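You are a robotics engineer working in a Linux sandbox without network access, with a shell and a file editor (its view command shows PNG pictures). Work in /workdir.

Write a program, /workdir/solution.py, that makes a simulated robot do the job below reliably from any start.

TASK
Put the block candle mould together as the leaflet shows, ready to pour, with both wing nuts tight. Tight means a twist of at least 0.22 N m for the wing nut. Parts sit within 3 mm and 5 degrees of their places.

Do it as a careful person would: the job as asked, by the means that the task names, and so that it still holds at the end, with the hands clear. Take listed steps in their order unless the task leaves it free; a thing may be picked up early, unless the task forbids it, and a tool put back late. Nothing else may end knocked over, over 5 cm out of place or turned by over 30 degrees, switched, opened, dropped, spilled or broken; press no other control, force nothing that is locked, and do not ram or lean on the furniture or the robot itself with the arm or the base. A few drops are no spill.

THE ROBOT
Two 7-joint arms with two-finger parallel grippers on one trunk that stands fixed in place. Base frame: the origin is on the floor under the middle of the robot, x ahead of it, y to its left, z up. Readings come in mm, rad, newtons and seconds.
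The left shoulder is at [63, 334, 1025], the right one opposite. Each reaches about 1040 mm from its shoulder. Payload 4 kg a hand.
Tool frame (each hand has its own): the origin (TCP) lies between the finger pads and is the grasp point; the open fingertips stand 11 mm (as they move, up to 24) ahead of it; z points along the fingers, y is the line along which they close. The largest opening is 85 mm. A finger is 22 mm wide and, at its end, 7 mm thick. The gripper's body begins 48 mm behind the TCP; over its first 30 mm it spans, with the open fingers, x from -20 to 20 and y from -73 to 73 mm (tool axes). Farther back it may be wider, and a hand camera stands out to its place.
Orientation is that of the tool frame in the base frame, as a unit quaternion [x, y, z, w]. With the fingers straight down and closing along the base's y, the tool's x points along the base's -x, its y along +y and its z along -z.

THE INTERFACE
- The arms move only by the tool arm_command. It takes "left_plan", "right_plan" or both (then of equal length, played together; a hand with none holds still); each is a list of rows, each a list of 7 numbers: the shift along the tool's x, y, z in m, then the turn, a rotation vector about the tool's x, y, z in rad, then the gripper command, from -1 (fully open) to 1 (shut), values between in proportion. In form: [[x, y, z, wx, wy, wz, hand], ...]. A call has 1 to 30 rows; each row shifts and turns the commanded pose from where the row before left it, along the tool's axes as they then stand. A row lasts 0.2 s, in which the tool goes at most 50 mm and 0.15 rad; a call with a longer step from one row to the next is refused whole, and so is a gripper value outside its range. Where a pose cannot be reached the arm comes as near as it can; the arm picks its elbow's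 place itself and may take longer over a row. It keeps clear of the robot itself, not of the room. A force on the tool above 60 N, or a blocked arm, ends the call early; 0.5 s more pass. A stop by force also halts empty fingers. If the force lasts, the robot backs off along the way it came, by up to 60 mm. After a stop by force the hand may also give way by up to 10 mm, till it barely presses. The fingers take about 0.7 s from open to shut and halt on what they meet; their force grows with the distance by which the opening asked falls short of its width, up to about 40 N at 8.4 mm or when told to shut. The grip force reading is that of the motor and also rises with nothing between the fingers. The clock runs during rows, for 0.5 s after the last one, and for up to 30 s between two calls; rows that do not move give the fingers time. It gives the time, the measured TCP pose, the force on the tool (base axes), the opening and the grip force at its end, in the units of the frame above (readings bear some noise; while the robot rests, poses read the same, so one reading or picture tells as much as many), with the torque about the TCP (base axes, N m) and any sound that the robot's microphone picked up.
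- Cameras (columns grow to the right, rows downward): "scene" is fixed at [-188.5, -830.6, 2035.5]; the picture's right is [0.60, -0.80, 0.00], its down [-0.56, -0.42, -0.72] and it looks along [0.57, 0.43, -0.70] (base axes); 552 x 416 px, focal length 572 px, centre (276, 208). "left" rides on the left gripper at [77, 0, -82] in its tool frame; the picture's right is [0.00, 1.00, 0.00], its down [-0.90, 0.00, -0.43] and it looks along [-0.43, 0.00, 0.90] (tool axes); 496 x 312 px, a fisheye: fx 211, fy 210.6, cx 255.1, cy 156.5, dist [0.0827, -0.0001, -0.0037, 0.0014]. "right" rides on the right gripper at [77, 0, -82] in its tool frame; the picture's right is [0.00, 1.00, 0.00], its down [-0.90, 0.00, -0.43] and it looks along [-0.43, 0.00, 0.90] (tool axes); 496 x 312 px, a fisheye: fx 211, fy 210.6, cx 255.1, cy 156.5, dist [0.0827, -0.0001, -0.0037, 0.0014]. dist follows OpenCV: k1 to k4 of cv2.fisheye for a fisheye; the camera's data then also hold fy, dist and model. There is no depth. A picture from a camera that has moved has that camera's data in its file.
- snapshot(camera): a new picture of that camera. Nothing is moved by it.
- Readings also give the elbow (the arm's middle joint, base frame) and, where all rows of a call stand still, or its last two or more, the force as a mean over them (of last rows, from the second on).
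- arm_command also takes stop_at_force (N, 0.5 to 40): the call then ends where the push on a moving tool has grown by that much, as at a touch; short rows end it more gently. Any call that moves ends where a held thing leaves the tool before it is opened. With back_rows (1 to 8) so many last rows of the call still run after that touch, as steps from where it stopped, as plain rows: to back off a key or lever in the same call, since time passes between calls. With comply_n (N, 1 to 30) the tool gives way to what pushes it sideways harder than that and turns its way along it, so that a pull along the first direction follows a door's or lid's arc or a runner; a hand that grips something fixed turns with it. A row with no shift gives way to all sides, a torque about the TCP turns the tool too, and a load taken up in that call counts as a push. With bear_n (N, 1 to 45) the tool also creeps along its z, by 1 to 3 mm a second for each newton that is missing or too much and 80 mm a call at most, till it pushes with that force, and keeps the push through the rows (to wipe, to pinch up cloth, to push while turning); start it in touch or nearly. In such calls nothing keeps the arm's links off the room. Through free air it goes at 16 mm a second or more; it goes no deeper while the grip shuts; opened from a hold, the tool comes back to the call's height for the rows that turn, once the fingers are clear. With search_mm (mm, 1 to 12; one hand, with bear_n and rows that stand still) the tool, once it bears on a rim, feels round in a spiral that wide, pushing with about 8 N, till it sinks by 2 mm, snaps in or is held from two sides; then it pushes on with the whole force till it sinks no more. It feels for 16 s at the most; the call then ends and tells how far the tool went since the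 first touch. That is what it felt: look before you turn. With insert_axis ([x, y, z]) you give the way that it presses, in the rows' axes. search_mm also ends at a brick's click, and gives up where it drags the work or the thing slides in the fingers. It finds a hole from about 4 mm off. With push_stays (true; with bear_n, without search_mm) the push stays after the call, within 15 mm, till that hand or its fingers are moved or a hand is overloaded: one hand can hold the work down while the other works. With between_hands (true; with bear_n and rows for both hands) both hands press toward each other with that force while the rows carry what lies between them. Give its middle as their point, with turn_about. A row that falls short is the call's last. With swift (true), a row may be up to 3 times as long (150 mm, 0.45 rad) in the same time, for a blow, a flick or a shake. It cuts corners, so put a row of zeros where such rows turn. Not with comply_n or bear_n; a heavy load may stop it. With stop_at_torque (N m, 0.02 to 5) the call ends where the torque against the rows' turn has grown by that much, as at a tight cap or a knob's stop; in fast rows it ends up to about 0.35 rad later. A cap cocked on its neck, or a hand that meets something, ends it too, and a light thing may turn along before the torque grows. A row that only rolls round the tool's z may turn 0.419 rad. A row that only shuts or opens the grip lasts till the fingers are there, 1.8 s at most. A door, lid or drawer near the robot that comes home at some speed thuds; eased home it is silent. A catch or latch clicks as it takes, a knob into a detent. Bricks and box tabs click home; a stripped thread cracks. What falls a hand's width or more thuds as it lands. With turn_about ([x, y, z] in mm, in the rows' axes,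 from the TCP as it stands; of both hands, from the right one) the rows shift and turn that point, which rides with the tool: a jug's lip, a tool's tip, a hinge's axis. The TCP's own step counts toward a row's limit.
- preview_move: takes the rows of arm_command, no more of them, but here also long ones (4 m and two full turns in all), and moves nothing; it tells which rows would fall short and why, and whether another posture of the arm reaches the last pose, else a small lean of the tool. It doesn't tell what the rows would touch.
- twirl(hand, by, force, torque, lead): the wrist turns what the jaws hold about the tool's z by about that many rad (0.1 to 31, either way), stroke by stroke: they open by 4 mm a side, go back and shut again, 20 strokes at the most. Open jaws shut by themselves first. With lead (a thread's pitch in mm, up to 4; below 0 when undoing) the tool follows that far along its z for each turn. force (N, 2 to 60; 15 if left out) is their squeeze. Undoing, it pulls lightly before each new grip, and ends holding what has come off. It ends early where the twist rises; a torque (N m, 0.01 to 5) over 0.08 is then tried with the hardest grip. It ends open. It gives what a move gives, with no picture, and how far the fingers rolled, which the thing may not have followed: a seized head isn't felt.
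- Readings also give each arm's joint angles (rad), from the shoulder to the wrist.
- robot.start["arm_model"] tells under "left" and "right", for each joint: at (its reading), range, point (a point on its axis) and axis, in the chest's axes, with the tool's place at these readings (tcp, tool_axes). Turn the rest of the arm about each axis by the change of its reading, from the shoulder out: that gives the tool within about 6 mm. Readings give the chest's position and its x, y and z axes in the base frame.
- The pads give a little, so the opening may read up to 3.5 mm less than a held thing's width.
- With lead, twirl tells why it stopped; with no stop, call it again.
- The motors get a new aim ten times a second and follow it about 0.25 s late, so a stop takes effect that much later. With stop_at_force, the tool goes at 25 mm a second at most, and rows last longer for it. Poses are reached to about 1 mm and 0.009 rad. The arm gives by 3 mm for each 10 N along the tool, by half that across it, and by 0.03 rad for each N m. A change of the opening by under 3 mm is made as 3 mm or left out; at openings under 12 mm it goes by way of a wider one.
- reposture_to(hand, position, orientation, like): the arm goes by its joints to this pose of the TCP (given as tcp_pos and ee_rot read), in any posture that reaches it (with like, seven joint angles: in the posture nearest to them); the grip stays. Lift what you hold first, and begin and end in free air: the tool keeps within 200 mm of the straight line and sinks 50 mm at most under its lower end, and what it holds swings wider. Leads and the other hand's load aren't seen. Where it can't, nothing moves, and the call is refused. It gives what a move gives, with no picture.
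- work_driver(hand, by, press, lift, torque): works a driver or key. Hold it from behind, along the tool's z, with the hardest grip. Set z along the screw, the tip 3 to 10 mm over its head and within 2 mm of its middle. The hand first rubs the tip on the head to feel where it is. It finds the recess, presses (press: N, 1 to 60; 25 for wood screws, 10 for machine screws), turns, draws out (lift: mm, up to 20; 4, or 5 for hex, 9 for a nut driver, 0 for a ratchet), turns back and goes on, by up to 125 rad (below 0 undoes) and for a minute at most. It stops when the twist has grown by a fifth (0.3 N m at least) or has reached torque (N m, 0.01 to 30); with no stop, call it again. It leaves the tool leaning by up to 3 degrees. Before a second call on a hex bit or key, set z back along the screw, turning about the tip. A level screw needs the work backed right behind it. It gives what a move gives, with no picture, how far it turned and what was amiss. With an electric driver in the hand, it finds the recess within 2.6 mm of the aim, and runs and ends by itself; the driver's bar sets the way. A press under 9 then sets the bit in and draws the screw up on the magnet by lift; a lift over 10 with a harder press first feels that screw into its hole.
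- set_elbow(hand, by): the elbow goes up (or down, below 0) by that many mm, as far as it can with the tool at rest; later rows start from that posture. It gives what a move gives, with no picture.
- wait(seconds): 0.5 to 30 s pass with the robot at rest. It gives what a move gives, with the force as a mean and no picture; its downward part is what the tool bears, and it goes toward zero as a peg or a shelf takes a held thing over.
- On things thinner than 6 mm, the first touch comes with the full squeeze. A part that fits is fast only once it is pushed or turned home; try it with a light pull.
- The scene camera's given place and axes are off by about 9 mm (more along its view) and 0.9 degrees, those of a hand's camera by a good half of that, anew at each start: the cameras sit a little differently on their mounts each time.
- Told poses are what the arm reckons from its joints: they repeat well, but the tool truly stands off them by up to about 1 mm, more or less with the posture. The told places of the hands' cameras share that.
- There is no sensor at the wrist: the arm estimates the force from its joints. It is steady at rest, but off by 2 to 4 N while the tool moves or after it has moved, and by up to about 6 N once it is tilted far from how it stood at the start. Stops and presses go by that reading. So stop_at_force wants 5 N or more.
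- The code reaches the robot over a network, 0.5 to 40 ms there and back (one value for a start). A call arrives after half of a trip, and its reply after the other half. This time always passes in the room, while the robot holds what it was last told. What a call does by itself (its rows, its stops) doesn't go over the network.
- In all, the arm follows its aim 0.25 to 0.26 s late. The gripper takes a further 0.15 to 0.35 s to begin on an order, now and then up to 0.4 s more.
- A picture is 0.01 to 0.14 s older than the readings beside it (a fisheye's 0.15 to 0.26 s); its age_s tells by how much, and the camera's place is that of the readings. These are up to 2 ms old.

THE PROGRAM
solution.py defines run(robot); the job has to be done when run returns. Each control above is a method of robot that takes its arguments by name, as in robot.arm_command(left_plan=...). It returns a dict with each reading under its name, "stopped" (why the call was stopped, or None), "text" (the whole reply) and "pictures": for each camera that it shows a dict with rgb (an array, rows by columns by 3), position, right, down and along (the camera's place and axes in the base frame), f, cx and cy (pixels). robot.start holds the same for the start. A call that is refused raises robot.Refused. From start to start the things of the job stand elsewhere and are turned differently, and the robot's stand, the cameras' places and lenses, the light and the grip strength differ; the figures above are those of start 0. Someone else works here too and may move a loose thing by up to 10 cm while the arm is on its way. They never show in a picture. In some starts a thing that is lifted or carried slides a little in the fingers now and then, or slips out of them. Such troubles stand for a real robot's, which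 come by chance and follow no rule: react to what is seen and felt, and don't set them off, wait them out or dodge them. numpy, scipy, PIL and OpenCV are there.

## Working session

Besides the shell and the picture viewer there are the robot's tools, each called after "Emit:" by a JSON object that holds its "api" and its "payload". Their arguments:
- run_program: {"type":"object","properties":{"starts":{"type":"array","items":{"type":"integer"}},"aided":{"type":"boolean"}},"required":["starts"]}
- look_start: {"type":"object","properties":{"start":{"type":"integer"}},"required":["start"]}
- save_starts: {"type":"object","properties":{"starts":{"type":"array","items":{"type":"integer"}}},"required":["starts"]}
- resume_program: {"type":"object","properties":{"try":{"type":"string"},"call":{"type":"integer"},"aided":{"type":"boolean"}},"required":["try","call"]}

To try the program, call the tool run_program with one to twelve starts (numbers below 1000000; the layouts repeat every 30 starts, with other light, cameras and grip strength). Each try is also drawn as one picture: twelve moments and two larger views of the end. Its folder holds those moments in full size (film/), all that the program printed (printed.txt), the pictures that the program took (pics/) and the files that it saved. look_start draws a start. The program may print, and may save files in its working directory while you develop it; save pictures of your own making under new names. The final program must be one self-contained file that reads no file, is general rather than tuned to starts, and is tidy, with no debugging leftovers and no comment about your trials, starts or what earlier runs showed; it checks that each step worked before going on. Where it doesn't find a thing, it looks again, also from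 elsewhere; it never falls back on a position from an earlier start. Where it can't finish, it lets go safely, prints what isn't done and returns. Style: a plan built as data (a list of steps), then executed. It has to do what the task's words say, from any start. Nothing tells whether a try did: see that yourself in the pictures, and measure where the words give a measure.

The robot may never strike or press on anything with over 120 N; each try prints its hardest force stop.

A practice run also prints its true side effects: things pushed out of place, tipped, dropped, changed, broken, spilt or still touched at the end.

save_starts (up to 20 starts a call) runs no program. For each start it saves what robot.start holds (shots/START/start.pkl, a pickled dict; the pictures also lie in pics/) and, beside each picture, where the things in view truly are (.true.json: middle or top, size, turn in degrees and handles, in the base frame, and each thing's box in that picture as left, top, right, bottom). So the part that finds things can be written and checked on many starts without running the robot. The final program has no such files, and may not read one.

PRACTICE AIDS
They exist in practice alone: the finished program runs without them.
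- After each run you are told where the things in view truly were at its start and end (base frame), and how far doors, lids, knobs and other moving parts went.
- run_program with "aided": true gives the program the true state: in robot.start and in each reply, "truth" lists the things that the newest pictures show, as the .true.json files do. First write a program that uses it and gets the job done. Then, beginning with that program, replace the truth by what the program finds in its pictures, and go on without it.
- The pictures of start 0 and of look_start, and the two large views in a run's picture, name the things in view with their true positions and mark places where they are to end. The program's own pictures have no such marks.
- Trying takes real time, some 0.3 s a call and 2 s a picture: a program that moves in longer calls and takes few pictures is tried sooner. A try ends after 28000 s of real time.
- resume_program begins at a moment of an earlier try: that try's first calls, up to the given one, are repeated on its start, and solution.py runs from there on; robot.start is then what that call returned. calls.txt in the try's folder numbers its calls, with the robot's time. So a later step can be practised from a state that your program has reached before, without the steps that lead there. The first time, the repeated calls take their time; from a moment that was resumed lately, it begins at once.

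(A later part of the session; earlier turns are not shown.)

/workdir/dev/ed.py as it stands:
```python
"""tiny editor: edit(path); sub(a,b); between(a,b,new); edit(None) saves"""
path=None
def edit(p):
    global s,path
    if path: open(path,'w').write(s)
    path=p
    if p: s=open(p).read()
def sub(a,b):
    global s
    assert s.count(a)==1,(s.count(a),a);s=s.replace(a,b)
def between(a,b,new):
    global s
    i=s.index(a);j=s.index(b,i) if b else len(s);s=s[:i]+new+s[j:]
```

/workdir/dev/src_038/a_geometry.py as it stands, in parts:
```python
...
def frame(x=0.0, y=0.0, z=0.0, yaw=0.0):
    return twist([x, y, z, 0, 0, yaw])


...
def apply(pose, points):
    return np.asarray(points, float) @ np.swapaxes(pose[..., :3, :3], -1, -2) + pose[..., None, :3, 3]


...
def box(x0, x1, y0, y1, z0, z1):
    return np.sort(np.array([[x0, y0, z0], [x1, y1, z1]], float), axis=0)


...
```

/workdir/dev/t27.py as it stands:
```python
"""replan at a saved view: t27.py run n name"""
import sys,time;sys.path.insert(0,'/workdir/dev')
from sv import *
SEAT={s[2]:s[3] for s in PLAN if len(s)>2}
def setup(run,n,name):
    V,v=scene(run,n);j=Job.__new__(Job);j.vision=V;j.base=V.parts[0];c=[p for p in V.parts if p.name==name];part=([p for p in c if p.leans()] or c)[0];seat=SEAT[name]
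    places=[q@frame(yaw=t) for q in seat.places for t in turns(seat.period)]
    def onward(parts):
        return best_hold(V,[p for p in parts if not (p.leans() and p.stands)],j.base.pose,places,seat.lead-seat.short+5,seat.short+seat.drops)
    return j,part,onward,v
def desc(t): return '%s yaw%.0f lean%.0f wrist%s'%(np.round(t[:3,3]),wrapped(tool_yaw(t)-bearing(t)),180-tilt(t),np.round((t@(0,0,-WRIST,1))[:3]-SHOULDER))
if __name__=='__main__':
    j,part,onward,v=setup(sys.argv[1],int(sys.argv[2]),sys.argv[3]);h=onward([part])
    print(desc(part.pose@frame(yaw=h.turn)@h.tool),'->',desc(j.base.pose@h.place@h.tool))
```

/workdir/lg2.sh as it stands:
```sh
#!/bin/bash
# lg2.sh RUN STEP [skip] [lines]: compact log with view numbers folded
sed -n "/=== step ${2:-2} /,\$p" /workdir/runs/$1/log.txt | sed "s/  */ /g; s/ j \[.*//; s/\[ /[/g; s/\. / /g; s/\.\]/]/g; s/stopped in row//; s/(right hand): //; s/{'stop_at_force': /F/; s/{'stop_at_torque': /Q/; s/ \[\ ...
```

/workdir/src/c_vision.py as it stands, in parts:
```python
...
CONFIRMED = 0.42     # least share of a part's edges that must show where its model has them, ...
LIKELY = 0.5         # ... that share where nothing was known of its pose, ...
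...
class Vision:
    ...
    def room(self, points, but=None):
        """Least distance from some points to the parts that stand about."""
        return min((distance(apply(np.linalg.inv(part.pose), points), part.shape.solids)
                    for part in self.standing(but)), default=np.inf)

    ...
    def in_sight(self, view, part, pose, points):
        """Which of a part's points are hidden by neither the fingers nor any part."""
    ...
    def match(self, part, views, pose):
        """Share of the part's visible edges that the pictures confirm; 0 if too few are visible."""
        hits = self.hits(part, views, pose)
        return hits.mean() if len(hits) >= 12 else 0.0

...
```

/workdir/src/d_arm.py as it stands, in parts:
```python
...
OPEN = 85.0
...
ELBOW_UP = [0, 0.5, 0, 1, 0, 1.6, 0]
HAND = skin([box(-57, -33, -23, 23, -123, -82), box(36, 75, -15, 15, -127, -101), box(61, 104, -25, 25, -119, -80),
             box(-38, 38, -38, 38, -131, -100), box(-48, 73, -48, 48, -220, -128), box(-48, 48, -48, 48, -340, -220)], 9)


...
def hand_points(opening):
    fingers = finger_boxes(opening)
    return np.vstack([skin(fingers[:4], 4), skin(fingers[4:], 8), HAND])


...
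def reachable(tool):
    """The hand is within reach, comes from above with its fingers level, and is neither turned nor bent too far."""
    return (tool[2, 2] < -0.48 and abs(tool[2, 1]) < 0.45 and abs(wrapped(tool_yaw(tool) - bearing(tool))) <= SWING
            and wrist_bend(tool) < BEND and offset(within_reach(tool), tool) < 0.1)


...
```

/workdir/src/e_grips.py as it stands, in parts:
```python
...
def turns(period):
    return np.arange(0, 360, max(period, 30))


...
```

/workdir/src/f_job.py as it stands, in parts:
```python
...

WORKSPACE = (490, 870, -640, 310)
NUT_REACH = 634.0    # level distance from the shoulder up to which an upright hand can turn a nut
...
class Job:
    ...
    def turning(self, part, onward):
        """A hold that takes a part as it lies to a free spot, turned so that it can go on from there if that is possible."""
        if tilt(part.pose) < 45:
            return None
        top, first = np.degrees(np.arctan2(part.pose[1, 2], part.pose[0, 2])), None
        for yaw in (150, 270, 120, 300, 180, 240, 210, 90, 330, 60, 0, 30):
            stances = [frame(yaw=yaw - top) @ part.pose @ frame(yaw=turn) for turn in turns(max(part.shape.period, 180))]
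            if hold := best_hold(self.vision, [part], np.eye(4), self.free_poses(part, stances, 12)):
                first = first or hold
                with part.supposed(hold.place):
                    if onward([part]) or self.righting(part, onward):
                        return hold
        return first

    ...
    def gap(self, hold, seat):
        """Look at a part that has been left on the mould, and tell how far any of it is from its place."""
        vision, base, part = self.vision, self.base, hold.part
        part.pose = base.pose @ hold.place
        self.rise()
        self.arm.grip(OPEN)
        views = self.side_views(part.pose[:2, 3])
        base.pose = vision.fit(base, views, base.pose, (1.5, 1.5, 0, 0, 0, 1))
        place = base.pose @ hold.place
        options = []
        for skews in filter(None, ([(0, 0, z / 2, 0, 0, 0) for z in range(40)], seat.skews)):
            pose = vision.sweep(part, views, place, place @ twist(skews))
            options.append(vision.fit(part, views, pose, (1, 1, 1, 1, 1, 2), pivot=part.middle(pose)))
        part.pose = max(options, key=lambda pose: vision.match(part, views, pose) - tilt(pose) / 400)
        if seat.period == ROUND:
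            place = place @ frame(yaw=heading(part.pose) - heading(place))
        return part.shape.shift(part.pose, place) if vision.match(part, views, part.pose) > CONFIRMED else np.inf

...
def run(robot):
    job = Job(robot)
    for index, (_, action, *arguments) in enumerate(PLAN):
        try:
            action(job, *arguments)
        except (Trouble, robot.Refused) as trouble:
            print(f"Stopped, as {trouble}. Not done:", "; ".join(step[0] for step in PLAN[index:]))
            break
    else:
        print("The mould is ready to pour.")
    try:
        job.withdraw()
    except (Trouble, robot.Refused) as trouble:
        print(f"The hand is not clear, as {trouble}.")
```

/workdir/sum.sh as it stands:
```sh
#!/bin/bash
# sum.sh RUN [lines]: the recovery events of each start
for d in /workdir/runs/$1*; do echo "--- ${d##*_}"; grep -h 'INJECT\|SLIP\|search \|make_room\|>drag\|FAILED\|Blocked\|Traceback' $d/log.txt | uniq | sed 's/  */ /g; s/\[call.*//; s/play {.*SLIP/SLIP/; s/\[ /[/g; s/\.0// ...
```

```bash
cd /workdir && PYTHONPATH=dev python3 - <<'E'
from ed import *
edit('src/f_job.py')
sub("vision.match(part, views, part.pose) > CONFIRMED else np.inf","vision.match(part, views, part.pose) > LIKELY else np.inf")
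sub("WORKSPACE = (490, 870, -640, 310)","WORKSPACE = (490, 910, -640, 310)")
sub("        except (Trouble, robot.Refused) as trouble:\n            print(f\"Stopped, as {trouble}. Not done:\"","        except Exception as trouble:     # whatever went wrong, the hand still has to let go and withdraw\n            print(f\"Stopped: {trouble}. Not done:\"")
sub('print(f"The hand is not clear, as {trouble}.")','print(f"The hand is not clear: {trouble}.")')
edit(None)
E
awk 'length>120{print FILENAME":"FNR": "$0}' src/*.py
```

```text
src/c_vision.py:188:         keep = self.in_sight(view, part, pose, edges) & (stretch * np.linalg.norm(points, axis=1) > 0.2 * view.lens["f"])
src/c_vision.py:346:         """A pose made exact, in the same stance, in the two views nearest to it; and how sure it is (0 if not at all)."""
src/d_arm.py:16:              box(-38, 38, -38, 38, -131, -100), box(-48, 73, -48, 48, -220, -128), box(-48, 48, -48, 48, -340, -220)], 9)
src/d_arm.py:93:         rows = [[*np.divide(step[:3], 1000).tolist(), *np.radians(step[3:]).tolist(), float(1 - 2 * self.opening / OPEN)]
src/f_job.py:256:         """A hold that takes a part to a free spot, to be more upright there or fit to go onward; None if there is none."""
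src/f_job.py:267:         """A hold that takes a part as it lies to a free spot, turned so that it can go on from there if that is possible."""
src/f_job.py:272:             stances = [frame(yaw=yaw - top) @ part.pose @ frame(yaw=turn) for turn in turns(max(part.shape.period, 180))]
src/f_job.py:294:                 if all(reachable(s @ tool) and vision.room(apply(s @ tool, hand_points(0)), but=part) > 2 for s in shifts):
```

```bash
cd /workdir && PYTHONPATH=dev python3 - <<'E'
from ed import *
edit('src/c_vision.py')
sub('''        keep = self.in_sight(view, part, pose, edges) & (stretch * np.linalg.norm(points, axis=1) > 0.2 * view.lens["f"])
''','''        broadside = stretch * np.linalg.norm(points, axis=1) > 0.2 * view.lens["f"]
        keep = broadside & self.in_sight(view, part, pose, edges)
''')
sub('"""A pose made exact, in the same stance, in the two views nearest to it; and how sure it is (0 if not at all)."""','"""A pose made exact, in the same stance, in the two nearest views; and how sure it is (0 if not at all)."""')
edit('src/d_arm.py')
sub('''box(61, 104, -25, 25, -119, -80),
             box(-38, 38, -38, 38, -131, -100), box(-48, 73, -48, 48, -220, -128), box(-48, 48, -48, 48, -340, -220)], 9)''','''box(61, 104, -25, 25, -119, -80),
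             box(-38, 38, -38, 38, -131, -100), box(-48, 73, -48, 48, -220, -128), box(-48, 48, -48, 48, -340, -220)],
            spacing=9)''')
sub('''        rows = [[*np.divide(step[:3], 1000).tolist(), *np.radians(step[3:]).tolist(), float(1 - 2 * self.opening / OPEN)]
                for step in steps]
''','''        hand = 1 - 2 * self.opening / OPEN
        rows = [np.r_[np.divide(step[:3], 1000), np.radians(step[3:]), hand].tolist() for step in steps]
''')
edit('src/f_job.py')
sub('"""A hold that takes a part to a free spot, to be more upright there or fit to go onward; None if there is none."""','"""A hold that takes a part to a free spot, to be more upright there or fit to go onward; or None."""')
sub('"""A hold that takes a part as it lies to a free spot, turned so that it can go on from there if that is possible."""','"""A hold that takes a part as it lies to a free spot, if possible turned so that it can go on; or None."""')
sub('''        for yaw in (150, 270, 120, 300, 180, 240, 210, 90, 330, 60, 0, 30):
            stances = [frame(yaw=yaw - top) @ part.pose @ frame(yaw=turn) for turn in turns(max(part.shape.period, 180))]
''','''        alike = [part.pose @ frame(yaw=turn) for turn in turns(max(part.shape.period, 180))]
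        for yaw in (150, 270, 120, 300, 180, 240, 210, 90, 330, 60, 0, 30):
            stances = [frame(yaw=yaw - top) @ pose for pose in alike]
''')
sub('''                if all(reachable(s @ tool) and vision.room(apply(s @ tool, hand_points(0)), but=part) > 2 for s in shifts):
''','''                way = [shift @ tool for shift in shifts]
                if all(reachable(pose) and vision.room(apply(pose, hand_points(0)), but=part) > 2 for pose in way):
''')
edit(None)
E
awk 'length>120{print FILENAME":"FNR": "$0}' src/*.py; export OMP_NUM_THREADS=1 OPENBLAS_NUM_THREADS=1; (python3 dev/t5.py 0 2 > /tmp/a.txt &  python3 dev/t5.py 1 2 > /tmp/b.txt; wait); grep -ci "none\|inf\|error" /tmp/a.txt /tmp/b.txt; tail -3 /tmp/a.txt | cut -c1-250; ./build.sh debug
```

```text
/tmp/a.txt:0
/tmp/b.txt:0
24 sea g0 l40 c5|hal g0 l10 c7|hal g1 l40 c11|wid g0 l40 c4|nar g0 l40 c1|bri g0 l0 c4|nut g0 l35 c1|nut g0 l35 c5|pin g0 l10 c2|fun g0 l20 c0 1.3
26 sea g0 l45 c7|hal g0 l10 c7|hal g1 l40 c11|wid g0 l40 c4|nar g0 l40 c1|bri g0 l0 c4|nut g0 l35 c2|nut g0 l35 c5|pin g0 l10 c1|fun g0 l20 c0 1.8
28 sea g0 l40 c10|hal g0 l10 c7|hal g1 l40 c10|wid g0 l40 c3|nar g0 l40 c1|bri g0 l0 c3|nut g0 l35 c2|nut g0 l35 c5|pin g0 l5 c0|fun g0 l20 c0 1.6
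1913 solution.py
```

Emit:
{"api": "run_program", "payload": {"starts": [210,211,213,214,216,217,218,220,224,225,226,231], "aided": false}}

```text
start 210: the program ran to its end; ended at 1060 s after 662 calls; force stops 0; side effects: none; picture: runs/042_start210/film.png
truly, at the start (base frame, mm): mould base middle [622.0, -209.0, 967.0], turned -99.0 degrees; mould seal middle [661.0, -49.0, 906.0], turned -66.0 degrees; mould half middle [655.0, 78.0, 945.0], turned -83.0 degrees; mould half middle [556.0, 165.0, 945.0], turned 103.0 degrees; wide clamp band middle [552.0, -61.0, 907.0], turned -83.0 degrees; narrow clamp band middle [647.0, 155.0, 907.0], turned -57.0 degrees; mould bridge middle [614.0, -484.0, 921.0], turned -102.0 degrees; wick pin middle [761.0, -466.0, 968.0], turned -102.0 degrees; filling funnel middle [742.0, -553.0, 963.0], turned -102.0 degrees; wing nut middle [687.0, -454.0, 918.0], turned -110.0 degrees; wing nut middle [668.0, -542.0, 918.0], turned -94.0 degrees; leaflet middle [824.0, 53.0, 1033.0], turned -93.0 degrees
truly, at the end (base frame, mm): mould base middle [622.0, -209.0, 967.0], turned -99.0 degrees; mould seal middle [622.0, -209.0, 922.0], turned -99.0 degrees; mould half middle [620.0, -223.0, 965.0], turned -99.0 degrees; mould half middle [624.0, -194.0, 965.0], turned 81.0 degrees; wide clamp band middle [622.0, -209.0, 955.0], turned -99.0 degrees; narrow clamp band middle [622.0, -209.0, 989.0], turned -99.0 degrees; mould bridge middle [623.0, -208.0, 1015.0], turned -99.0 degrees; wick pin middle [622.0, -208.0, 980.0], turned -81.0 degrees; filling funnel middle [621.0, -221.0, 1040.0], turned -51.0 degrees; wing nut middle [613.0, -266.0, 1031.0], turned 158.0 degrees; wing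 nut middle [631.0, -151.0, 1031.0], turned -16.0 degrees; fittings rack middle [683.0, -499.0, 922.0], turned -102.0 degrees
truly, parts that move: top black chest drawer slides from 0 (shut) to 353 (open) mm: 0 at the start, 0 to 0 on the way, 0 at the end; second black chest drawer slides from 0 (shut) to 353 (open) mm: 0 at the start, 0 to 0 on the way, 0 at the end
The mould is ready to pour.

start 211: the program ran to its end; ended at 1046 s after 679 calls; force stops 0; side effects: none; picture: runs/042_start211/film.png
truly, at the start (base frame, mm): mould base middle [612.0, -222.0, 967.0], turned -79.0 degrees; mould seal middle [637.0, -79.0, 906.0], turned -93.0 degrees; mould half middle [665.0, 23.0, 945.0], turned -100.0 degrees; mould half middle [672.0, 144.0, 945.0], turned 91.0 degrees; wide clamp band middle [536.0, -67.0, 907.0], turned -98.0 degrees; narrow clamp band middle [573.0, 58.0, 907.0], turned -89.0 degrees; mould bridge middle [582.0, -466.0, 921.0], turned -111.0 degrees; wick pin middle [730.0, -470.0, 968.0], turned -111.0 degrees; filling funnel middle [698.0, -554.0, 963.0], turned -111.0 degrees; wing nut middle [659.0, -447.0, 918.0], turned -119.0 degrees; wing nut middle [627.0, -532.0, 918.0], turned -103.0 degrees; fittings rack middle [647.0, -491.0, 922.0], turned -111.0 degrees; leaflet middle [820.0, 89.0, 1033.0], turned -87.0 degrees
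truly, at the end (base frame, mm): mould base middle [612.0, -222.0, 967.0], turned -79.0 degrees; mould seal middle [612.0, -223.0, 922.0], turned -79.0 degrees; mould half middle [614.0, -236.0, 965.0], turned -79.0 degrees; mould half middle [609.0, -208.0, 965.0], turned 101.0 degrees; wide clamp band middle [611.0, -222.0, 955.0], turned -79.0 degrees; narrow clamp band middle [611.0, -222.0, 989.0], turned -79.0 degrees; mould bridge middle [612.0, -222.0, 1015.0], turned -79.0 degrees; wick pin middle [612.0, -222.0, 980.0], turned -99.0 degrees; filling funnel middle [615.0, -235.0, 1040.0], turned -70.0 degrees; wing nut middle [623.0, -279.0, 1031.0], turned 156.0 degrees; wing nut middle [600.0, -165.0, 1031.0], turned -24.0 degrees; fittings rack middle [647.0, -491.0, 922.0], turned -111.0 degrees
truly, parts that move: top black chest drawer slides from 0 (shut) to 353 (open) mm: 0 at the start, 0 to 0 on the way, 0 at the end; second black chest drawer slides from 0 (shut) to 353 (open) mm: 0 at the start, 0 to 0 on the way, 0 at the end
The mould is ready to pour.

start 213: the program ran to its end; ended at 1125 s after 719 calls; force stops 0; side effects: none; picture: runs/042_start213/film.png
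truly, at the start (base frame, mm): mould base middle [646.0, -240.0, 967.0], turned -89.0 degrees; mould seal middle [678.0, -69.0, 906.0], turned -97.0 degrees; mould half middle [656.0, 66.0, 945.0], turned -61.0 degrees; mould half middle [662.0, 150.0, 945.0], turned 115.0 degrees; wide clamp band middle [561.0, -98.0, 907.0], turned -123.0 degrees; narrow clamp band middle [569.0, 11.0, 907.0], turned -63.0 degrees; mould bridge middle [598.0, -482.0, 921.0], turned -103.0 degrees; wick pin middle [745.0, -466.0, 968.0], turned -103.0 degrees; filling funnel middle [725.0, -553.0, 963.0], turned -103.0 degrees; wing nut middle [671.0, -453.0, 918.0], turned -111.0 degrees; wing nut middle [651.0, -541.0, 918.0], turned -95.0 degrees; fittings rack middle [666.0, -498.0, 922.0], turned -103.0 degrees
truly, at the end (base frame, mm): mould base middle [645.0, -240.0, 967.0], turned -89.0 degrees; mould seal middle [645.0, -241.0, 922.0], turned -89.0 degrees; mould half middle [645.0, -254.0, 965.0], turned -89.0 degrees; mould half middle [645.0, -226.0, 965.0], turned 91.0 degrees; wide clamp band middle [645.0, -240.0, 955.0], turned -89.0 degrees; narrow clamp band middle [645.0, -240.0, 989.0], turned -89.0 degrees; mould bridge middle [645.0, -240.0, 1015.0], turned -89.0 degrees; wick pin middle [645.0, -239.0, 980.0], turned -102.0 degrees; filling funnel middle [644.0, -253.0, 1040.0], turned -73.0 degrees; wing nut middle [645.0, -182.0, 1031.0], turned 157.0 degrees; wing nut middle [646.0, -298.0, 1031.0], turned -40.0 degrees; fittings rack middle [666.0, -498.0, 922.0], turned -103.0 degrees
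truly, parts that move: top black chest drawer slides from 0 (shut) to 353 (open) mm: 0 at the start, 0 to 0 on the way, 0 at the end; second black chest drawer slides from 0 (shut) to 353 (open) mm: 0 at the start, 0 to 0 on the way, 0 at the end
The mould is ready to pour.

start 214: the program ran to its end; ended at 1043 s after 658 calls; force stops 0; side effects: none; picture: runs/042_start214/film.png
truly, at the start (base frame, mm): mould base middle [617.0, -214.0, 967.0], turned -74.0 degrees; mould seal middle [665.0, -46.0, 906.0], turned -88.0 degrees; mould half middle [683.0, 57.0, 945.0], turned -67.0 degrees; mould half middle [569.0, 157.0, 945.0], turned 102.0 degrees; wide clamp band middle [571.0, -14.0, 907.0], turned -107.0 degrees; narrow clamp band middle [558.0, 77.0, 907.0], turned -73.0 degrees; mould bridge middle [577.0, -455.0, 921.0], turned -91.0 degrees; wick pin middle [717.0, -407.0, 968.0], turned -91.0 degrees; filling funnel middle [717.0, -497.0, 963.0], turned -91.0 degrees; wing nut middle [643.0, -411.0, 918.0], turned -99.0 degrees; wing nut middle [641.0, -501.0, 918.0], turned -83.0 degrees; leaflet middle [826.0, 54.0, 1033.0], turned -90.0 degrees; fittings rack middle [647.0, -456.0, 922.0], turned -91.0 degrees
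truly, at the end (base frame, mm): mould base middle [617.0, -214.0, 967.0], turned -74.0 degrees; mould seal middle [617.0, -214.0, 922.0], turned -75.0 degrees; mould half middle [620.0, -228.0, 965.0], turned -75.0 degrees; mould half middle [613.0, -200.0, 965.0], turned 105.0 degrees; wide clamp band middle [616.0, -214.0, 955.0], turned -75.0 degrees; narrow clamp band middle [617.0, -214.0, 989.0], turned -75.0 degrees; mould bridge middle [617.0, -214.0, 1015.0], turned -74.0 degrees; wick pin middle [617.0, -214.0, 980.0], turned -73.0 degrees; filling funnel middle [621.0, -227.0, 1040.0], turned -75.0 degrees; wing nut middle [633.0, -270.0, 1031.0], turned 132.0 degrees; wing nut middle [601.0, -158.0, 1031.0], turned -24.0 degrees; fittings rack middle [647.0, -455.0, 922.0], turned -91.0 degrees
truly, parts that move: top black chest drawer slides from 0 (shut) to 353 (open) mm: 0 at the start, 0 to 0 on the way, 0 at the end; second black chest drawer slides from 0 (shut) to 353 (open) mm: 0 at the start, 0 to 0 on the way, 0 at the end
The mould is ready to pour.

start 216: the program ran to its end; ended at 1049 s after 648 calls; force stops 0; side effects: none; picture: runs/042_start216/film.png
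truly, at the start (base frame, mm): mould base middle [625.0, -223.0, 967.0], turned -89.0 degrees; mould seal middle [640.0, -73.0, 906.0], turned -89.0 degrees; mould half middle [639.0, 52.0, 945.0], turned -83.0 degrees; mould half middle [560.0, 163.0, 945.0], turned 75.0 degrees; wide clamp band middle [566.0, -76.0, 907.0], turned -80.0 degrees; narrow clamp band middle [556.0, 86.0, 907.0], turned -109.0 degrees; mould bridge middle [562.0, -452.0, 921.0], turned -97.0 degrees; wick pin middle [707.0, -420.0, 968.0], turned -97.0 degrees; filling funnel middle [696.0, -509.0, 963.0], turned -97.0 degrees; wing nut middle [632.0, -415.0, 918.0], turned -105.0 degrees; wing nut middle [621.0, -505.0, 918.0], turned -89.0 degrees; fittings rack middle [632.0, -460.0, 922.0], turned -97.0 degrees; leaflet middle [808.0, 55.0, 1033.0], turned -94.0 degrees
truly, at the end (base frame, mm): mould base middle [625.0, -223.0, 967.0], turned -89.0 degrees; mould seal middle [625.0, -223.0, 922.0], turned -89.0 degrees; mould half middle [625.0, -237.0, 965.0], turned -89.0 degrees; mould half middle [625.0, -209.0, 965.0], turned 91.0 degrees; wide clamp band middle [626.0, -223.0, 955.0], turned -89.0 degrees; narrow clamp band middle [626.0, -223.0, 989.0], turned -89.0 degrees; mould bridge middle [626.0, -222.0, 1015.0], turned -89.0 degrees; wick pin middle [626.0, -222.0, 980.0], turned -99.0 degrees; filling funnel middle [665.0, -308.0, 921.0], turned -8.0 degrees; wing nut middle [624.0, -165.0, 1031.0], turned 160.0 degrees; wing nut middle [626.0, -281.0, 1031.0], turned -37.0 degrees; fittings rack middle [631.0, -460.0, 922.0], turned -97.0 degrees
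truly, parts that move: top black chest drawer slides from 0 (shut) to 353 (open) mm: 0 at the start, 0 to 0 on the way, 0 at the end; second black chest drawer slides from 0 (shut) to 353 (open) mm: 0 at the start, 0 to 0 on the way, 0 at the end
Stopped: there is no room to take the funnel. Not done: set the funnel in

start 217: the program ran to its end; ended at 1164 s after 729 calls; force stops 1, the hardest at 61 N; side effects: none; picture: runs/042_start217/film.png
truly, at the start (base frame, mm): mould base middle [654.0, -232.0, 967.0], turned -81.0 degrees; mould seal middle [620.0, -86.0, 906.0], turned -74.0 degrees; mould half middle [651.0, 60.0, 945.0], turned -89.0 degrees; mould half middle [573.0, 168.0, 945.0], turned 96.0 degrees; wide clamp band middle [544.0, 9.0, 907.0], turned -88.0 degrees; narrow clamp band middle [673.0, 125.0, 907.0], turned -68.0 degrees; mould bridge middle [615.0, -504.0, 921.0], turned -66.0 degrees; wick pin middle [722.0, -401.0, 968.0], turned -66.0 degrees; filling funnel middle [759.0, -483.0, 963.0], turned -66.0 degrees; wing nut middle [656.0, -436.0, 918.0], turned -74.0 degrees; wing nut middle [693.0, -518.0, 918.0], turned -58.0 degrees; leaflet middle [824.0, 90.0, 1033.0], turned -90.0 degrees; fittings rack middle [679.0, -475.0, 922.0], turned -66.0 degrees; top black chest drawer middle [649.0, -190.0, 765.0], slid to 0.0 (shut 0.0, open 353.0)
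truly, at the end (base frame, mm): mould base middle [654.0, -232.0, 967.0], turned -81.0 degrees; mould seal middle [654.0, -232.0, 922.0], turned -80.0 degrees; mould half middle [656.0, -246.0, 965.0], turned -81.0 degrees; mould half middle [652.0, -218.0, 965.0], turned 99.0 degrees; wide clamp band middle [654.0, -232.0, 955.0], turned -82.0 degrees; narrow clamp band middle [654.0, -232.0, 989.0], turned -81.0 degrees; mould bridge middle [654.0, -231.0, 1015.0], turned -82.0 degrees; wick pin middle [654.0, -232.0, 980.0], turned -48.0 degrees; filling funnel middle [656.0, -245.0, 1040.0], turned -56.0 degrees; wing nut middle [646.0, -174.0, 1031.0], turned -16.0 degrees; wing nut middle [663.0, -289.0, 1031.0], turned -38.0 degrees; fittings rack middle [679.0, -475.0, 922.0], turned -66.0 degrees
truly, parts that move: top black chest drawer slides from 0 (shut) to 353 (open) mm: 0 at the start, 0 to 0 on the way, 0 at the end; second black chest drawer slides from 0 (shut) to 353 (open) mm: 0 at the start, 0 to 0 on the way, 0 at the end
The mould is ready to pour.

start 218: the program ran to its end; ended at 1042 s after 669 calls; force stops 0; side effects: none; picture: runs/042_start218/film.png
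truly, at the start (base frame, mm): mould base middle [637.0, -226.0, 967.0], turned -87.0 degrees; mould seal middle [655.0, -58.0, 906.0], turned -91.0 degrees; mould half middle [655.0, 53.0, 945.0], turned -71.0 degrees; mould half middle [641.0, 155.0, 945.0], turned 121.0 degrees; wide clamp band middle [570.0, -74.0, 907.0], turned -102.0 degrees; narrow clamp band middle [559.0, 58.0, 907.0], turned -51.0 degrees; mould bridge middle [565.0, -502.0, 921.0], turned -81.0 degrees; wick pin middle [695.0, -431.0, 968.0], turned -81.0 degrees; filling funnel middle [709.0, -519.0, 963.0], turned -81.0 degrees; wing nut middle [622.0, -447.0, 918.0], turned -89.0 degrees; wing nut middle [636.0, -536.0, 918.0], turned -73.0 degrees; leaflet middle [808.0, 94.0, 1033.0], turned -88.0 degrees; fittings rack middle [634.0, -491.0, 922.0], turned -81.0 degrees
truly, at the end (base frame, mm): mould base middle [636.0, -226.0, 967.0], turned -88.0 degrees; mould seal middle [636.0, -227.0, 922.0], turned -87.0 degrees; mould half middle [636.0, -241.0, 965.0], turned -88.0 degrees; mould half middle [635.0, -212.0, 965.0], turned 92.0 degrees; wide clamp band middle [636.0, -226.0, 955.0], turned -88.0 degrees; narrow clamp band middle [635.0, -226.0, 989.0], turned -88.0 degrees; mould bridge middle [636.0, -227.0, 1015.0], turned -88.0 degrees; wick pin middle [636.0, -227.0, 980.0], turned -78.0 degrees; filling funnel middle [637.0, -240.0, 1040.0], turned -49.0 degrees; wing nut middle [634.0, -169.0, 1031.0], turned -30.0 degrees; wing nut middle [639.0, -284.0, 1031.0], turned -34.0 degrees; fittings rack middle [634.0, -491.0, 922.0], turned -81.0 degrees
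truly, parts that move: top black chest drawer slides from 0 (shut) to 353 (open) mm: 0 at the start, 0 to 0 on the way, 0 at the end; second black chest drawer slides from 0 (shut) to 353 (open) mm: 0 at the start, 0 to 0 on the way, 0 at the end
The mould is ready to pour.

start 220: the program ran to its end; ended at 1034 s after 653 calls; force stops 0; side effects: none; picture: runs/042_start220/film.png
truly, at the start (base frame, mm): mould base middle [627.0, -198.0, 967.0], turned -89.0 degrees; mould seal middle [684.0, -16.0, 906.0], turned -81.0 degrees; mould half middle [685.0, 82.0, 945.0], turned -91.0 degrees; mould half middle [662.0, 142.0, 945.0], turned 77.0 degrees; wide clamp band middle [567.0, -15.0, 907.0], turned -78.0 degrees; narrow clamp band middle [549.0, 115.0, 907.0], turned -100.0 degrees; mould bridge middle [591.0, -403.0, 921.0], turned -92.0 degrees; wick pin middle [732.0, -358.0, 968.0], turned -92.0 degrees; filling funnel middle [730.0, -447.0, 963.0], turned -92.0 degrees; wing nut middle [657.0, -360.0, 918.0], turned -100.0 degrees; wing nut middle [655.0, -450.0, 918.0], turned -84.0 degrees; leaflet middle [833.0, 26.0, 1033.0], turned -89.0 degrees; top black chest drawer middle [649.0, -190.0, 765.0], slid to 0.0 (shut 0.0, open 353.0)
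truly, at the end (base frame, mm): mould base middle [627.0, -198.0, 967.0], turned -89.0 degrees; mould seal middle [627.0, -198.0, 922.0], turned -88.0 degrees; mould half middle [627.0, -212.0, 965.0], turned -89.0 degrees; mould half middle [627.0, -183.0, 965.0], turned 91.0 degrees; wide clamp band middle [627.0, -198.0, 955.0], turned -89.0 degrees; narrow clamp band middle [627.0, -197.0, 989.0], turned -89.0 degrees; mould bridge middle [627.0, -197.0, 1015.0], turned -89.0 degrees; wick pin middle [628.0, -197.0, 980.0], turned -91.0 degrees; filling funnel middle [628.0, -211.0, 1040.0], turned -90.0 degrees; wing nut middle [625.0, -140.0, 1031.0], turned 174.0 degrees; wing nut middle [628.0, -256.0, 1031.0], turned -38.0 degrees; fittings rack middle [661.0, -405.0, 922.0], turned -92.0 degrees
truly, parts that move: top black chest drawer slides from 0 (shut) to 353 (open) mm: 0 at the start, 0 to 0 on the way, 0 at the end; second black chest drawer slides from 0 (shut) to 353 (open) mm: 0 at the start, 0 to 0 on the way, 0 at the end
The mould is ready to pour.

start 224: the program ran to its end; ended at 1305 s after 813 calls; force stops 0; side effects: none; picture: runs/042_start224/film.png
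truly, at the start (base frame, mm): mould base middle [623.0, -217.0, 967.0], turned -76.0 degrees; mould seal middle [639.0, -21.0, 906.0], turned -97.0 degrees; mould half middle [640.0, 59.0, 945.0], turned -95.0 degrees; mould half middle [674.0, 127.0, 945.0], turned 94.0 degrees; wide clamp band middle [547.0, -26.0, 907.0], turned -103.0 degrees; narrow clamp band middle [549.0, 78.0, 907.0], turned -106.0 degrees; mould bridge middle [581.0, -459.0, 921.0], turned -88.0 degrees; wick pin middle [719.0, -405.0, 968.0], turned -88.0 degrees; filling funnel middle [722.0, -495.0, 963.0], turned -88.0 degrees; wing nut middle [644.0, -412.0, 918.0], turned -96.0 degrees; wing nut middle [647.0, -502.0, 918.0], turned -80.0 degrees
truly, at the end (base frame, mm): mould base middle [623.0, -217.0, 967.0], turned -76.0 degrees; mould seal middle [623.0, -216.0, 922.0], turned 104.0 degrees; mould half middle [626.0, -231.0, 965.0], turned -76.0 degrees; mould half middle [619.0, -203.0, 965.0], turned 104.0 degrees; wide clamp band middle [623.0, -217.0, 955.0], turned -76.0 degrees; narrow clamp band middle [623.0, -217.0, 989.0], turned -76.0 degrees; mould bridge middle [622.0, -216.0, 1015.0], turned -76.0 degrees; wick pin middle [622.0, -216.0, 980.0], turned -74.0 degrees; filling funnel middle [626.0, -229.0, 1040.0], turned -74.0 degrees; wing nut middle [637.0, -273.0, 1031.0], turned 147.0 degrees; wing nut middle [609.0, -160.0, 1031.0], turned -14.0 degrees; fittings rack middle [651.0, -457.0, 922.0], turned -88.0 degrees
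truly, parts that move: top black chest drawer slides from 0 (shut) to 353 (open) mm: 0 at the start, 0 to 0 on the way, 0 at the end; second black chest drawer slides from 0 (shut) to 353 (open) mm: 0 at the start, 0 to 0 on the way, 0 at the end
The mould is ready to pour.

start 225: the program ran to its end; ended at 1028 s after 661 calls; force stops 0; side effects: none; picture: runs/042_start225/film.png
truly, at the start (base frame, mm): mould base middle [623.0, -233.0, 967.0], turned -93.0 degrees; mould seal middle [650.0, -57.0, 906.0], turned -93.0 degrees; mould half middle [643.0, 39.0, 945.0], turned -73.0 degrees; mould half middle [647.0, 113.0, 945.0], turned 120.0 degrees; wide clamp band middle [556.0, -67.0, 907.0], turned -94.0 degrees; narrow clamp band middle [552.0, 126.0, 907.0], turned -74.0 degrees; mould bridge middle [571.0, -486.0, 921.0], turned -73.0 degrees; wick pin middle [691.0, -398.0, 968.0], turned -73.0 degrees; filling funnel middle [717.0, -484.0, 963.0], turned -73.0 degrees; wing nut middle [621.0, -424.0, 918.0], turned -81.0 degrees; wing nut middle [647.0, -510.0, 918.0], turned -65.0 degrees; fittings rack middle [638.0, -466.0, 922.0], turned -73.0 degrees
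truly, at the end (base frame, mm): mould base middle [623.0, -233.0, 967.0], turned -92.0 degrees; mould seal middle [624.0, -233.0, 922.0], turned -93.0 degrees; mould half middle [623.0, -247.0, 965.0], turned -92.0 degrees; mould half middle [624.0, -219.0, 965.0], turned 88.0 degrees; wide clamp band middle [623.0, -233.0, 955.0], turned -92.0 degrees; narrow clamp band middle [623.0, -233.0, 989.0], turned -92.0 degrees; mould bridge middle [623.0, -233.0, 1015.0], turned -92.0 degrees; wick pin middle [623.0, -233.0, 980.0], turned -77.0 degrees; filling funnel middle [623.0, -246.0, 1040.0], turned -76.0 degrees; wing nut middle [626.0, -175.0, 1031.0], turned 164.0 degrees; wing nut middle [621.0, -291.0, 1031.0], turned -42.0 degrees; fittings rack middle [638.0, -466.0, 922.0], turned -73.0 degrees
truly, parts that move: top black chest drawer slides from 0 (shut) to 353 (open) mm: 0 at the start, 0 to 0 on the way, 0 at the end; second black chest drawer slides from 0 (shut) to 353 (open) mm: 0 at the start, 0 to 0 on the way, 0 at the end
The mould is ready to pour.

start 226: the program ran to its end; ended at 1103 s after 681 calls; force stops 0; side effects: none; picture: runs/042_start226/film.png
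truly, at the start (base frame, mm): mould base middle [616.0, -219.0, 967.0], turned -102.0 degrees; mould seal middle [647.0, -59.0, 906.0], turned -87.0 degrees; mould half middle [634.0, 43.0, 945.0], turned -88.0 degrees; mould half middle [636.0, 134.0, 945.0], turned 120.0 degrees; wide clamp band middle [540.0, -42.0, 907.0], turned -88.0 degrees; narrow clamp band middle [554.0, 41.0, 907.0], turned -71.0 degrees; mould bridge middle [559.0, -471.0, 921.0], turned -95.0 degrees; wick pin middle [702.0, -434.0, 968.0], turned -95.0 degrees; filling funnel middle [695.0, -523.0, 963.0], turned -95.0 degrees; wing nut middle [628.0, -432.0, 918.0], turned -103.0 degrees; wing nut middle [620.0, -522.0, 918.0], turned -87.0 degrees; fittings rack middle [629.0, -477.0, 922.0], turned -95.0 degrees
truly, at the end (base frame, mm): mould base middle [616.0, -219.0, 967.0], turned -102.0 degrees; mould seal middle [616.0, -219.0, 922.0], turned -102.0 degrees; mould half middle [612.0, -233.0, 965.0], turned -102.0 degrees; mould half middle [618.0, -205.0, 965.0], turned 78.0 degrees; wide clamp band middle [615.0, -219.0, 955.0], turned -101.0 degrees; narrow clamp band middle [615.0, -219.0, 989.0], turned -102.0 degrees; mould bridge middle [616.0, -219.0, 1015.0], turned -102.0 degrees; wick pin middle [616.0, -219.0, 980.0], turned -79.0 degrees; filling funnel middle [613.0, -232.0, 1040.0], turned -46.0 degrees; wing nut middle [604.0, -275.0, 1031.0], turned 156.0 degrees; wing nut middle [627.0, -162.0, 1031.0], turned -13.0 degrees; fittings rack middle [629.0, -478.0, 922.0], turned -95.0 degrees
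truly, parts that move: top black chest drawer slides from 0 (shut) to 353 (open) mm: 0 at the start, 0 to 0 on the way, 0 at the end; second black chest drawer slides from 0 (shut) to 353 (open) mm: 0 at the start, 0 to 0 on the way, 0 at the end
The mould is ready to pour.

start 231: the program ran to its end; ended at 1148 s after 732 calls; force stops 0; side effects: none; picture: runs/042_start231/film.png
truly, at the start (base frame, mm): mould base middle [653.0, -240.0, 967.0], turned -89.0 degrees; mould seal middle [536.0, -177.0, 906.0], turned -83.0 degrees; mould half middle [640.0, 21.0, 945.0], turned -76.0 degrees; mould half middle [642.0, 152.0, 945.0], turned 99.0 degrees; wide clamp band middle [550.0, -80.0, 907.0], turned -77.0 degrees; narrow clamp band middle [574.0, 105.0, 907.0], turned -85.0 degrees; mould bridge middle [566.0, -449.0, 921.0], turned -88.0 degrees; wick pin middle [704.0, -395.0, 968.0], turned -88.0 degrees; filling funnel middle [708.0, -484.0, 963.0], turned -88.0 degrees; wing nut middle [630.0, -402.0, 918.0], turned -96.0 degrees; wing nut middle [633.0, -492.0, 918.0], turned -80.0 degrees; leaflet middle [810.0, 86.0, 1033.0], turned -85.0 degrees
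truly, at the end (base frame, mm): mould base middle [652.0, -239.0, 967.0], turned -88.0 degrees; mould seal middle [652.0, -240.0, 922.0], turned -88.0 degrees; mould half middle [652.0, -253.0, 965.0], turned -88.0 degrees; mould half middle [652.0, -225.0, 965.0], turned 92.0 degrees; wide clamp band middle [652.0, -239.0, 955.0], turned -89.0 degrees; narrow clamp band middle [652.0, -239.0, 989.0], turned -88.0 degrees; mould bridge middle [652.0, -239.0, 1015.0], turned -88.0 degrees; wick pin middle [651.0, -239.0, 980.0], turned -84.0 degrees; filling funnel middle [653.0, -252.0, 1040.0], turned -86.0 degrees; wing nut middle [650.0, -181.0, 1031.0], turned 143.0 degrees; wing nut middle [654.0, -297.0, 1031.0], turned -29.0 degrees; fittings rack middle [636.0, -447.0, 922.0], turned -88.0 degrees
truly, parts that move: top black chest drawer slides from 0 (shut) to 353 (open) mm: 0 at the start, 0 to 0 on the way, 0 at the end; second black chest drawer slides from 0 (shut) to 353 (open) mm: 0 at the start, 0 to 0 on the way, 0 at the end
The mould is ready to pour.
```

```bash
cd /workdir; cp -r src dev/src_042; ./sum.sh 042; ./lg2.sh 042_start216 12
```

```text
--- start210
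--- start211
--- start213
 search narrow band m0.95 [639.2 31.3 907 ] tilt 0 []
--- start214
--- start216
 SLIP funnel moved [-66 255 126]
 search funnel m0.67 [665.2 -307.9 922.8] tilt 57 []
 >make_room 
--- start217
--- start218
--- start220
--- start224
 SLIP half moved [0 -1 50]
 search half m0.87 [671.5 204.9 914 ] tilt 95 []
 >make_room 
 search half m0.82 [630.4 133.4 913.7] tilt 95 []
 >make_room 
 search half m0.80 [653.1 -52.3 915.1] tilt 94 []
 >make_room 
 search half m0.89 [544.8 -118.3 944.8] tilt 0 []
--- start225
--- start226
 !! Blocked the part has to be taken anew
 !! Blocked the part has to be taken anew
 search half m0.87 [637.1 134.6 944.8] tilt 0 []
--- start231
 !! Blocked the part has to be taken anew
 !! Blocked the part has to be taken anew
 search half m0.84 [640.4 152.4 944.8] tilt 0 []
 === step 12 call 609 t991.5
 >put funnel
 >take funnel w44.5 at(0, 0) lean20 c0.5
 v77 >locate funnel
 at [695.38 -508.71 930 -30 0 ] 
 v78 = True [695.42 -508.47 930 -30 0 ] w 45.5 
 >aim funnel w44.5 at(0, 0) lean20 c0.5
 play {} [623.8 -253 1134.4] yaw-1 w 33.1  18 the held ['heard: thud'] SLIP funnel moved [-66 255 126]
 !! Slipped the part slipped out of the fingers
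 !! Slipped the part slipped out of the fingers
 >let_go funnel 0
 >locate funnel
 v79 v80 v81 v82 v83 v84 search funnel m0.67 [663 -295] [665.2 -307.9 922.8] tilt 57
 at [682.39 -330.05 904.4 -52.1 56.78] 
 v85 >locate funnel
 at [682.66 -329.88 904.4 -51.74 56.78] 
 >make_room
 !! Trouble there is no room to take the funnel
 !! Trouble there is no room to take the funnel
 >withdraw
```

View /workdir/runs/042_start216/film.png

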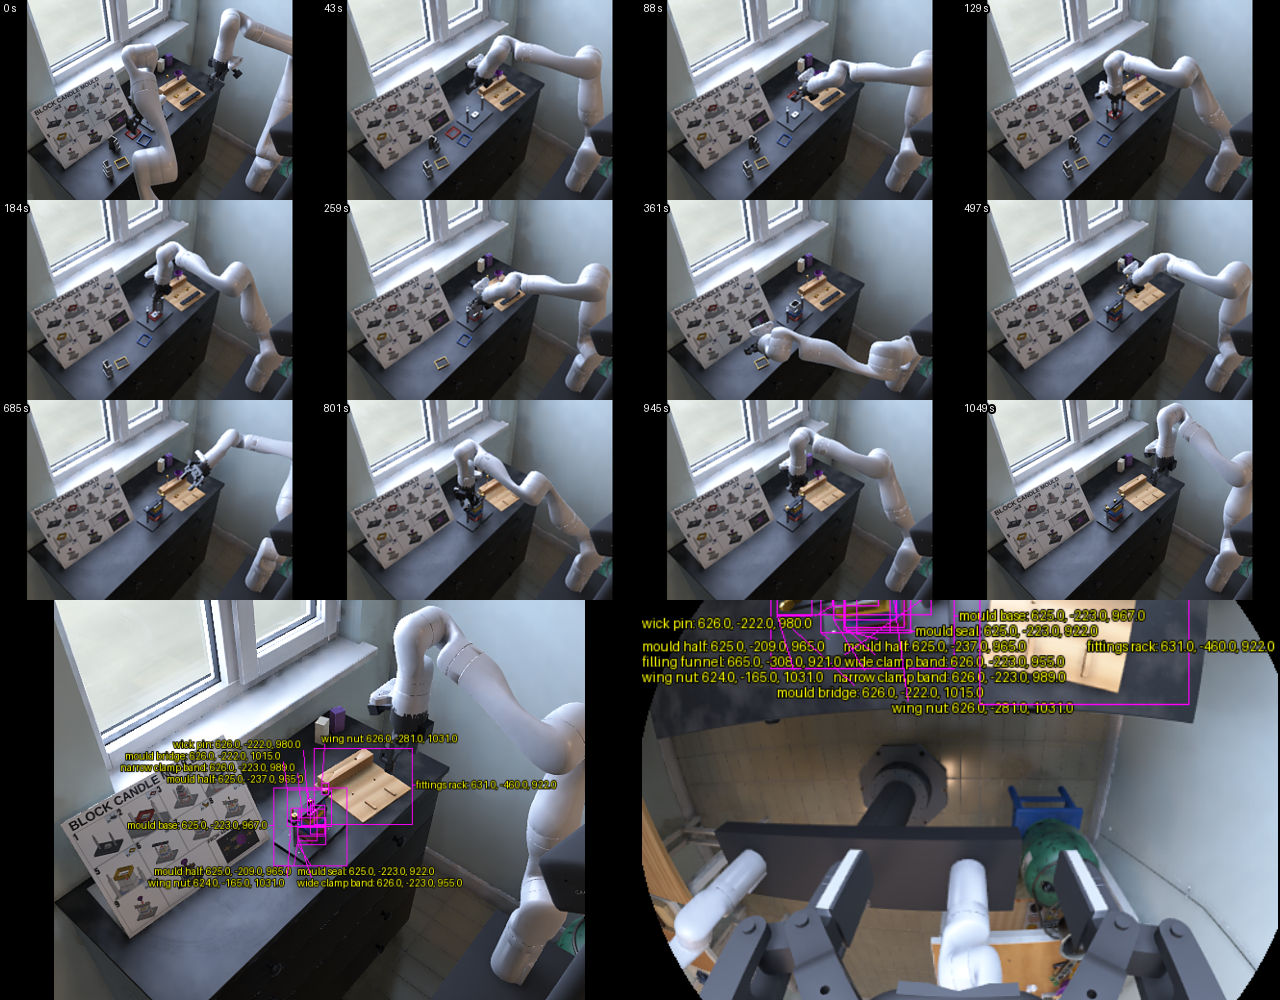

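```bash
cd /workdir && python3 dev/sv.py 042_start216 82 83 84 -p funnel -f 2.4 -s 200,200 -n 3; cat dev/t28.py
```

```text
"""kinematic recovery on random resting poses: t28.py name count [seed]"""
import sys,time;sys.path.insert(0,'/workdir/dev')
from t27 import *
from t5 import layout
from multiprocessing import Pool
def world(s,name,second=False):
    parts=layout(s);V=Vision(parts);base=parts[0]
    if parts[2].pose is None: return None
    if parts[1].pose is None: parts[1].pose=frame(724,70,900,-90)
    done=[];filled=[]
    for st in PLAN[2:]:
        if len(st)<3: continue
        n,seat=st[2:];c=[p for p in parts if p.name==n]
        free=[q for q in seat.places if not any(np.allclose(q,f) for f in filled)]
        if n==name and not (second and len(free)>1): break
        filled.append(free[0]);parts.remove(c[0]);base.shape=base.shape.joined(c[0].shape,free[0],False)
    if c[0].pose is None: return None
    if PLAN.index(st)>7:
        d=max(np.hypot(*((base.pose@frame(x))[:2,3]-SHOULDER[:2])) for x in (-ROD,ROD));base.pose=frame(min(631-d,0))@base.pose
    j=Job.__new__(Job);j.vision=V;j.base=base;places=[q@frame(yaw=t) for q in free for t in turns(seat.period)]
    return j,c[0],lambda parts:best_hold(V,[p for p in parts if not (p.leans() and p.stands)],base.pose,places,seat.lead-seat.short+5,seat.short+seat.drops)
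REST={'pin':[(88,0)],'funnel':[(70,0),(70,0),(180,0)],'half':[(0,94),(0,94),(0,-90),(0,-90),(94,0),(-94,0)],'nut':[(90,0),(115,0),(115,0),(180,0)],'seal':[(180,0)],'bridge':[(0,0),(90,0)]}
def settle(part,V,R,xy):
    pts=skin(part.shape.solids,6);P=apply(R,pts);rack=V.parts[2];q=apply(np.linalg.inv(rack.pose),[(*xy,900)])[0]
    return frame(*(xy-P[:,:2].mean(0)),900+8*(max(abs(q[:2]))<100)-P[:,2].min())@R
def recover(j,part,onward,out):
    class Done(Exception): pass
    def take(h):
        out.append('g%d %s -> %s tilt%.0f'%(list(part.grips).index(h.grip),desc(part.pose@frame(yaw=h.turn)@h.tool),desc(h.place@h.tool),tilt(h.place)))
        part.pose=h.place
        if 1<tilt(part.pose)<25: part.pose=straightened(part.pose,part.shape.middle);part.pose[2,3]=900
        if 100<tilt(part.pose)<125:
            top=np.degrees(np.arctan2(part.pose[1,2],part.pose[0,2]));a={'funnel':70,'nut':115}.get(part.name,90)
            part.pose=settle(part,j.vision,frame(yaw=top+90)@twist([0,0,0,a,0,0]),part.pose[:2,3])
            if part.shape.period==ROUND: part.pose=part.pose@frame(yaw=np.degrees(np.arctan2(part.pose[2,1],part.pose[2,0])))
        return False
    j.take=take
    def drag(tool,shift): out.append('drag %s %s'%(desc(tool),shift[:2,3]));part.pose=shift@part.pose
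    j.drag=drag;j.locate=lambda p:0
    for k in range(7):
        if onward([part]): return k
        try: j.make_room([part],onward)
        except Trouble: return -1
    return -2
def one(k):
    name=sys.argv[1];rng=np.random.default_rng(k);w=None
    while w is None: w=world(rng.integers(30),name,k%2)
    j,part,onward=w;o=part.pose[:2,3].copy()
    while True:
        a,b=REST[name][rng.integers(len(REST[name]))];xy=o+rng.normal(0,50,2)-(60*(name in('pin','funnel')),0)
        part.pose=settle(part,j.vision,frame(yaw=rng.uniform(0,360))@twist([0,0,0,a,b,0]),xy)
        P=apply(part.pose,skin(part.shape.solids,6))
        if j.vision.room(P,but=part)>0.3 and P[:,0].min()>495: break
    if part.shape.period==ROUND: part.pose=part.pose@frame(yaw=np.degrees(np.arctan2(part.pose[2,1],part.pose[2,0])))
    if part.reversible and tilt(part.pose)>91: part.pose=part.pose@frame(*part.shape.middle)@twist([0,0,0,180,0,0])@frame(*-part.shape.middle)
    up=wrapped(np.degrees(np.arctan2(part.pose[1,2],part.pose[0,2]))-bearing(part.pose));room=j.vision.room(P[P[:,2]>P[:,2].min()+2]+(0,0,6),but=part)
    H=list(holds(part));can=sum(cramp(j.vision,h,part.pose@frame(yaw=h.turn),h.grip.spare,part.lift)<np.inf for h in H);q=apply(np.linalg.inv(j.vision.parts[2].pose)@part.pose,[(0,0,105)])[0]
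    t0=time.time();out=[];r=recover(j,part,onward,out)
    return r,'%d rest%s xy%s top%.0f room%.0f holds %d/%d rack%s %.0fs'%(k,(a,b),np.round(xy),up,room,can,len(H),np.round(q[:2]),time.time()-t0),out
if __name__=='__main__':
    n=int(sys.argv[2]);s=int(sys.argv[3]) if len(sys.argv)>3 else 0;R=Pool(2).map(one,eval(sys.argv[4]) if len(sys.argv)>4 else range(s,s+n),1)
    print(sys.argv[1],dict(zip(*[x.tolist() for x in np.unique([r[0] for r in R],return_counts=True)])),'max time',max(int(r[1].split()[-1][:-1]) for r in R))
    for r in R:
        if r[0]<0 or n==1: print(r[0],r[1],*(r[2] if n==1 else [len(r[2])]),sep='\n  ' if n==1 else ' ')
```

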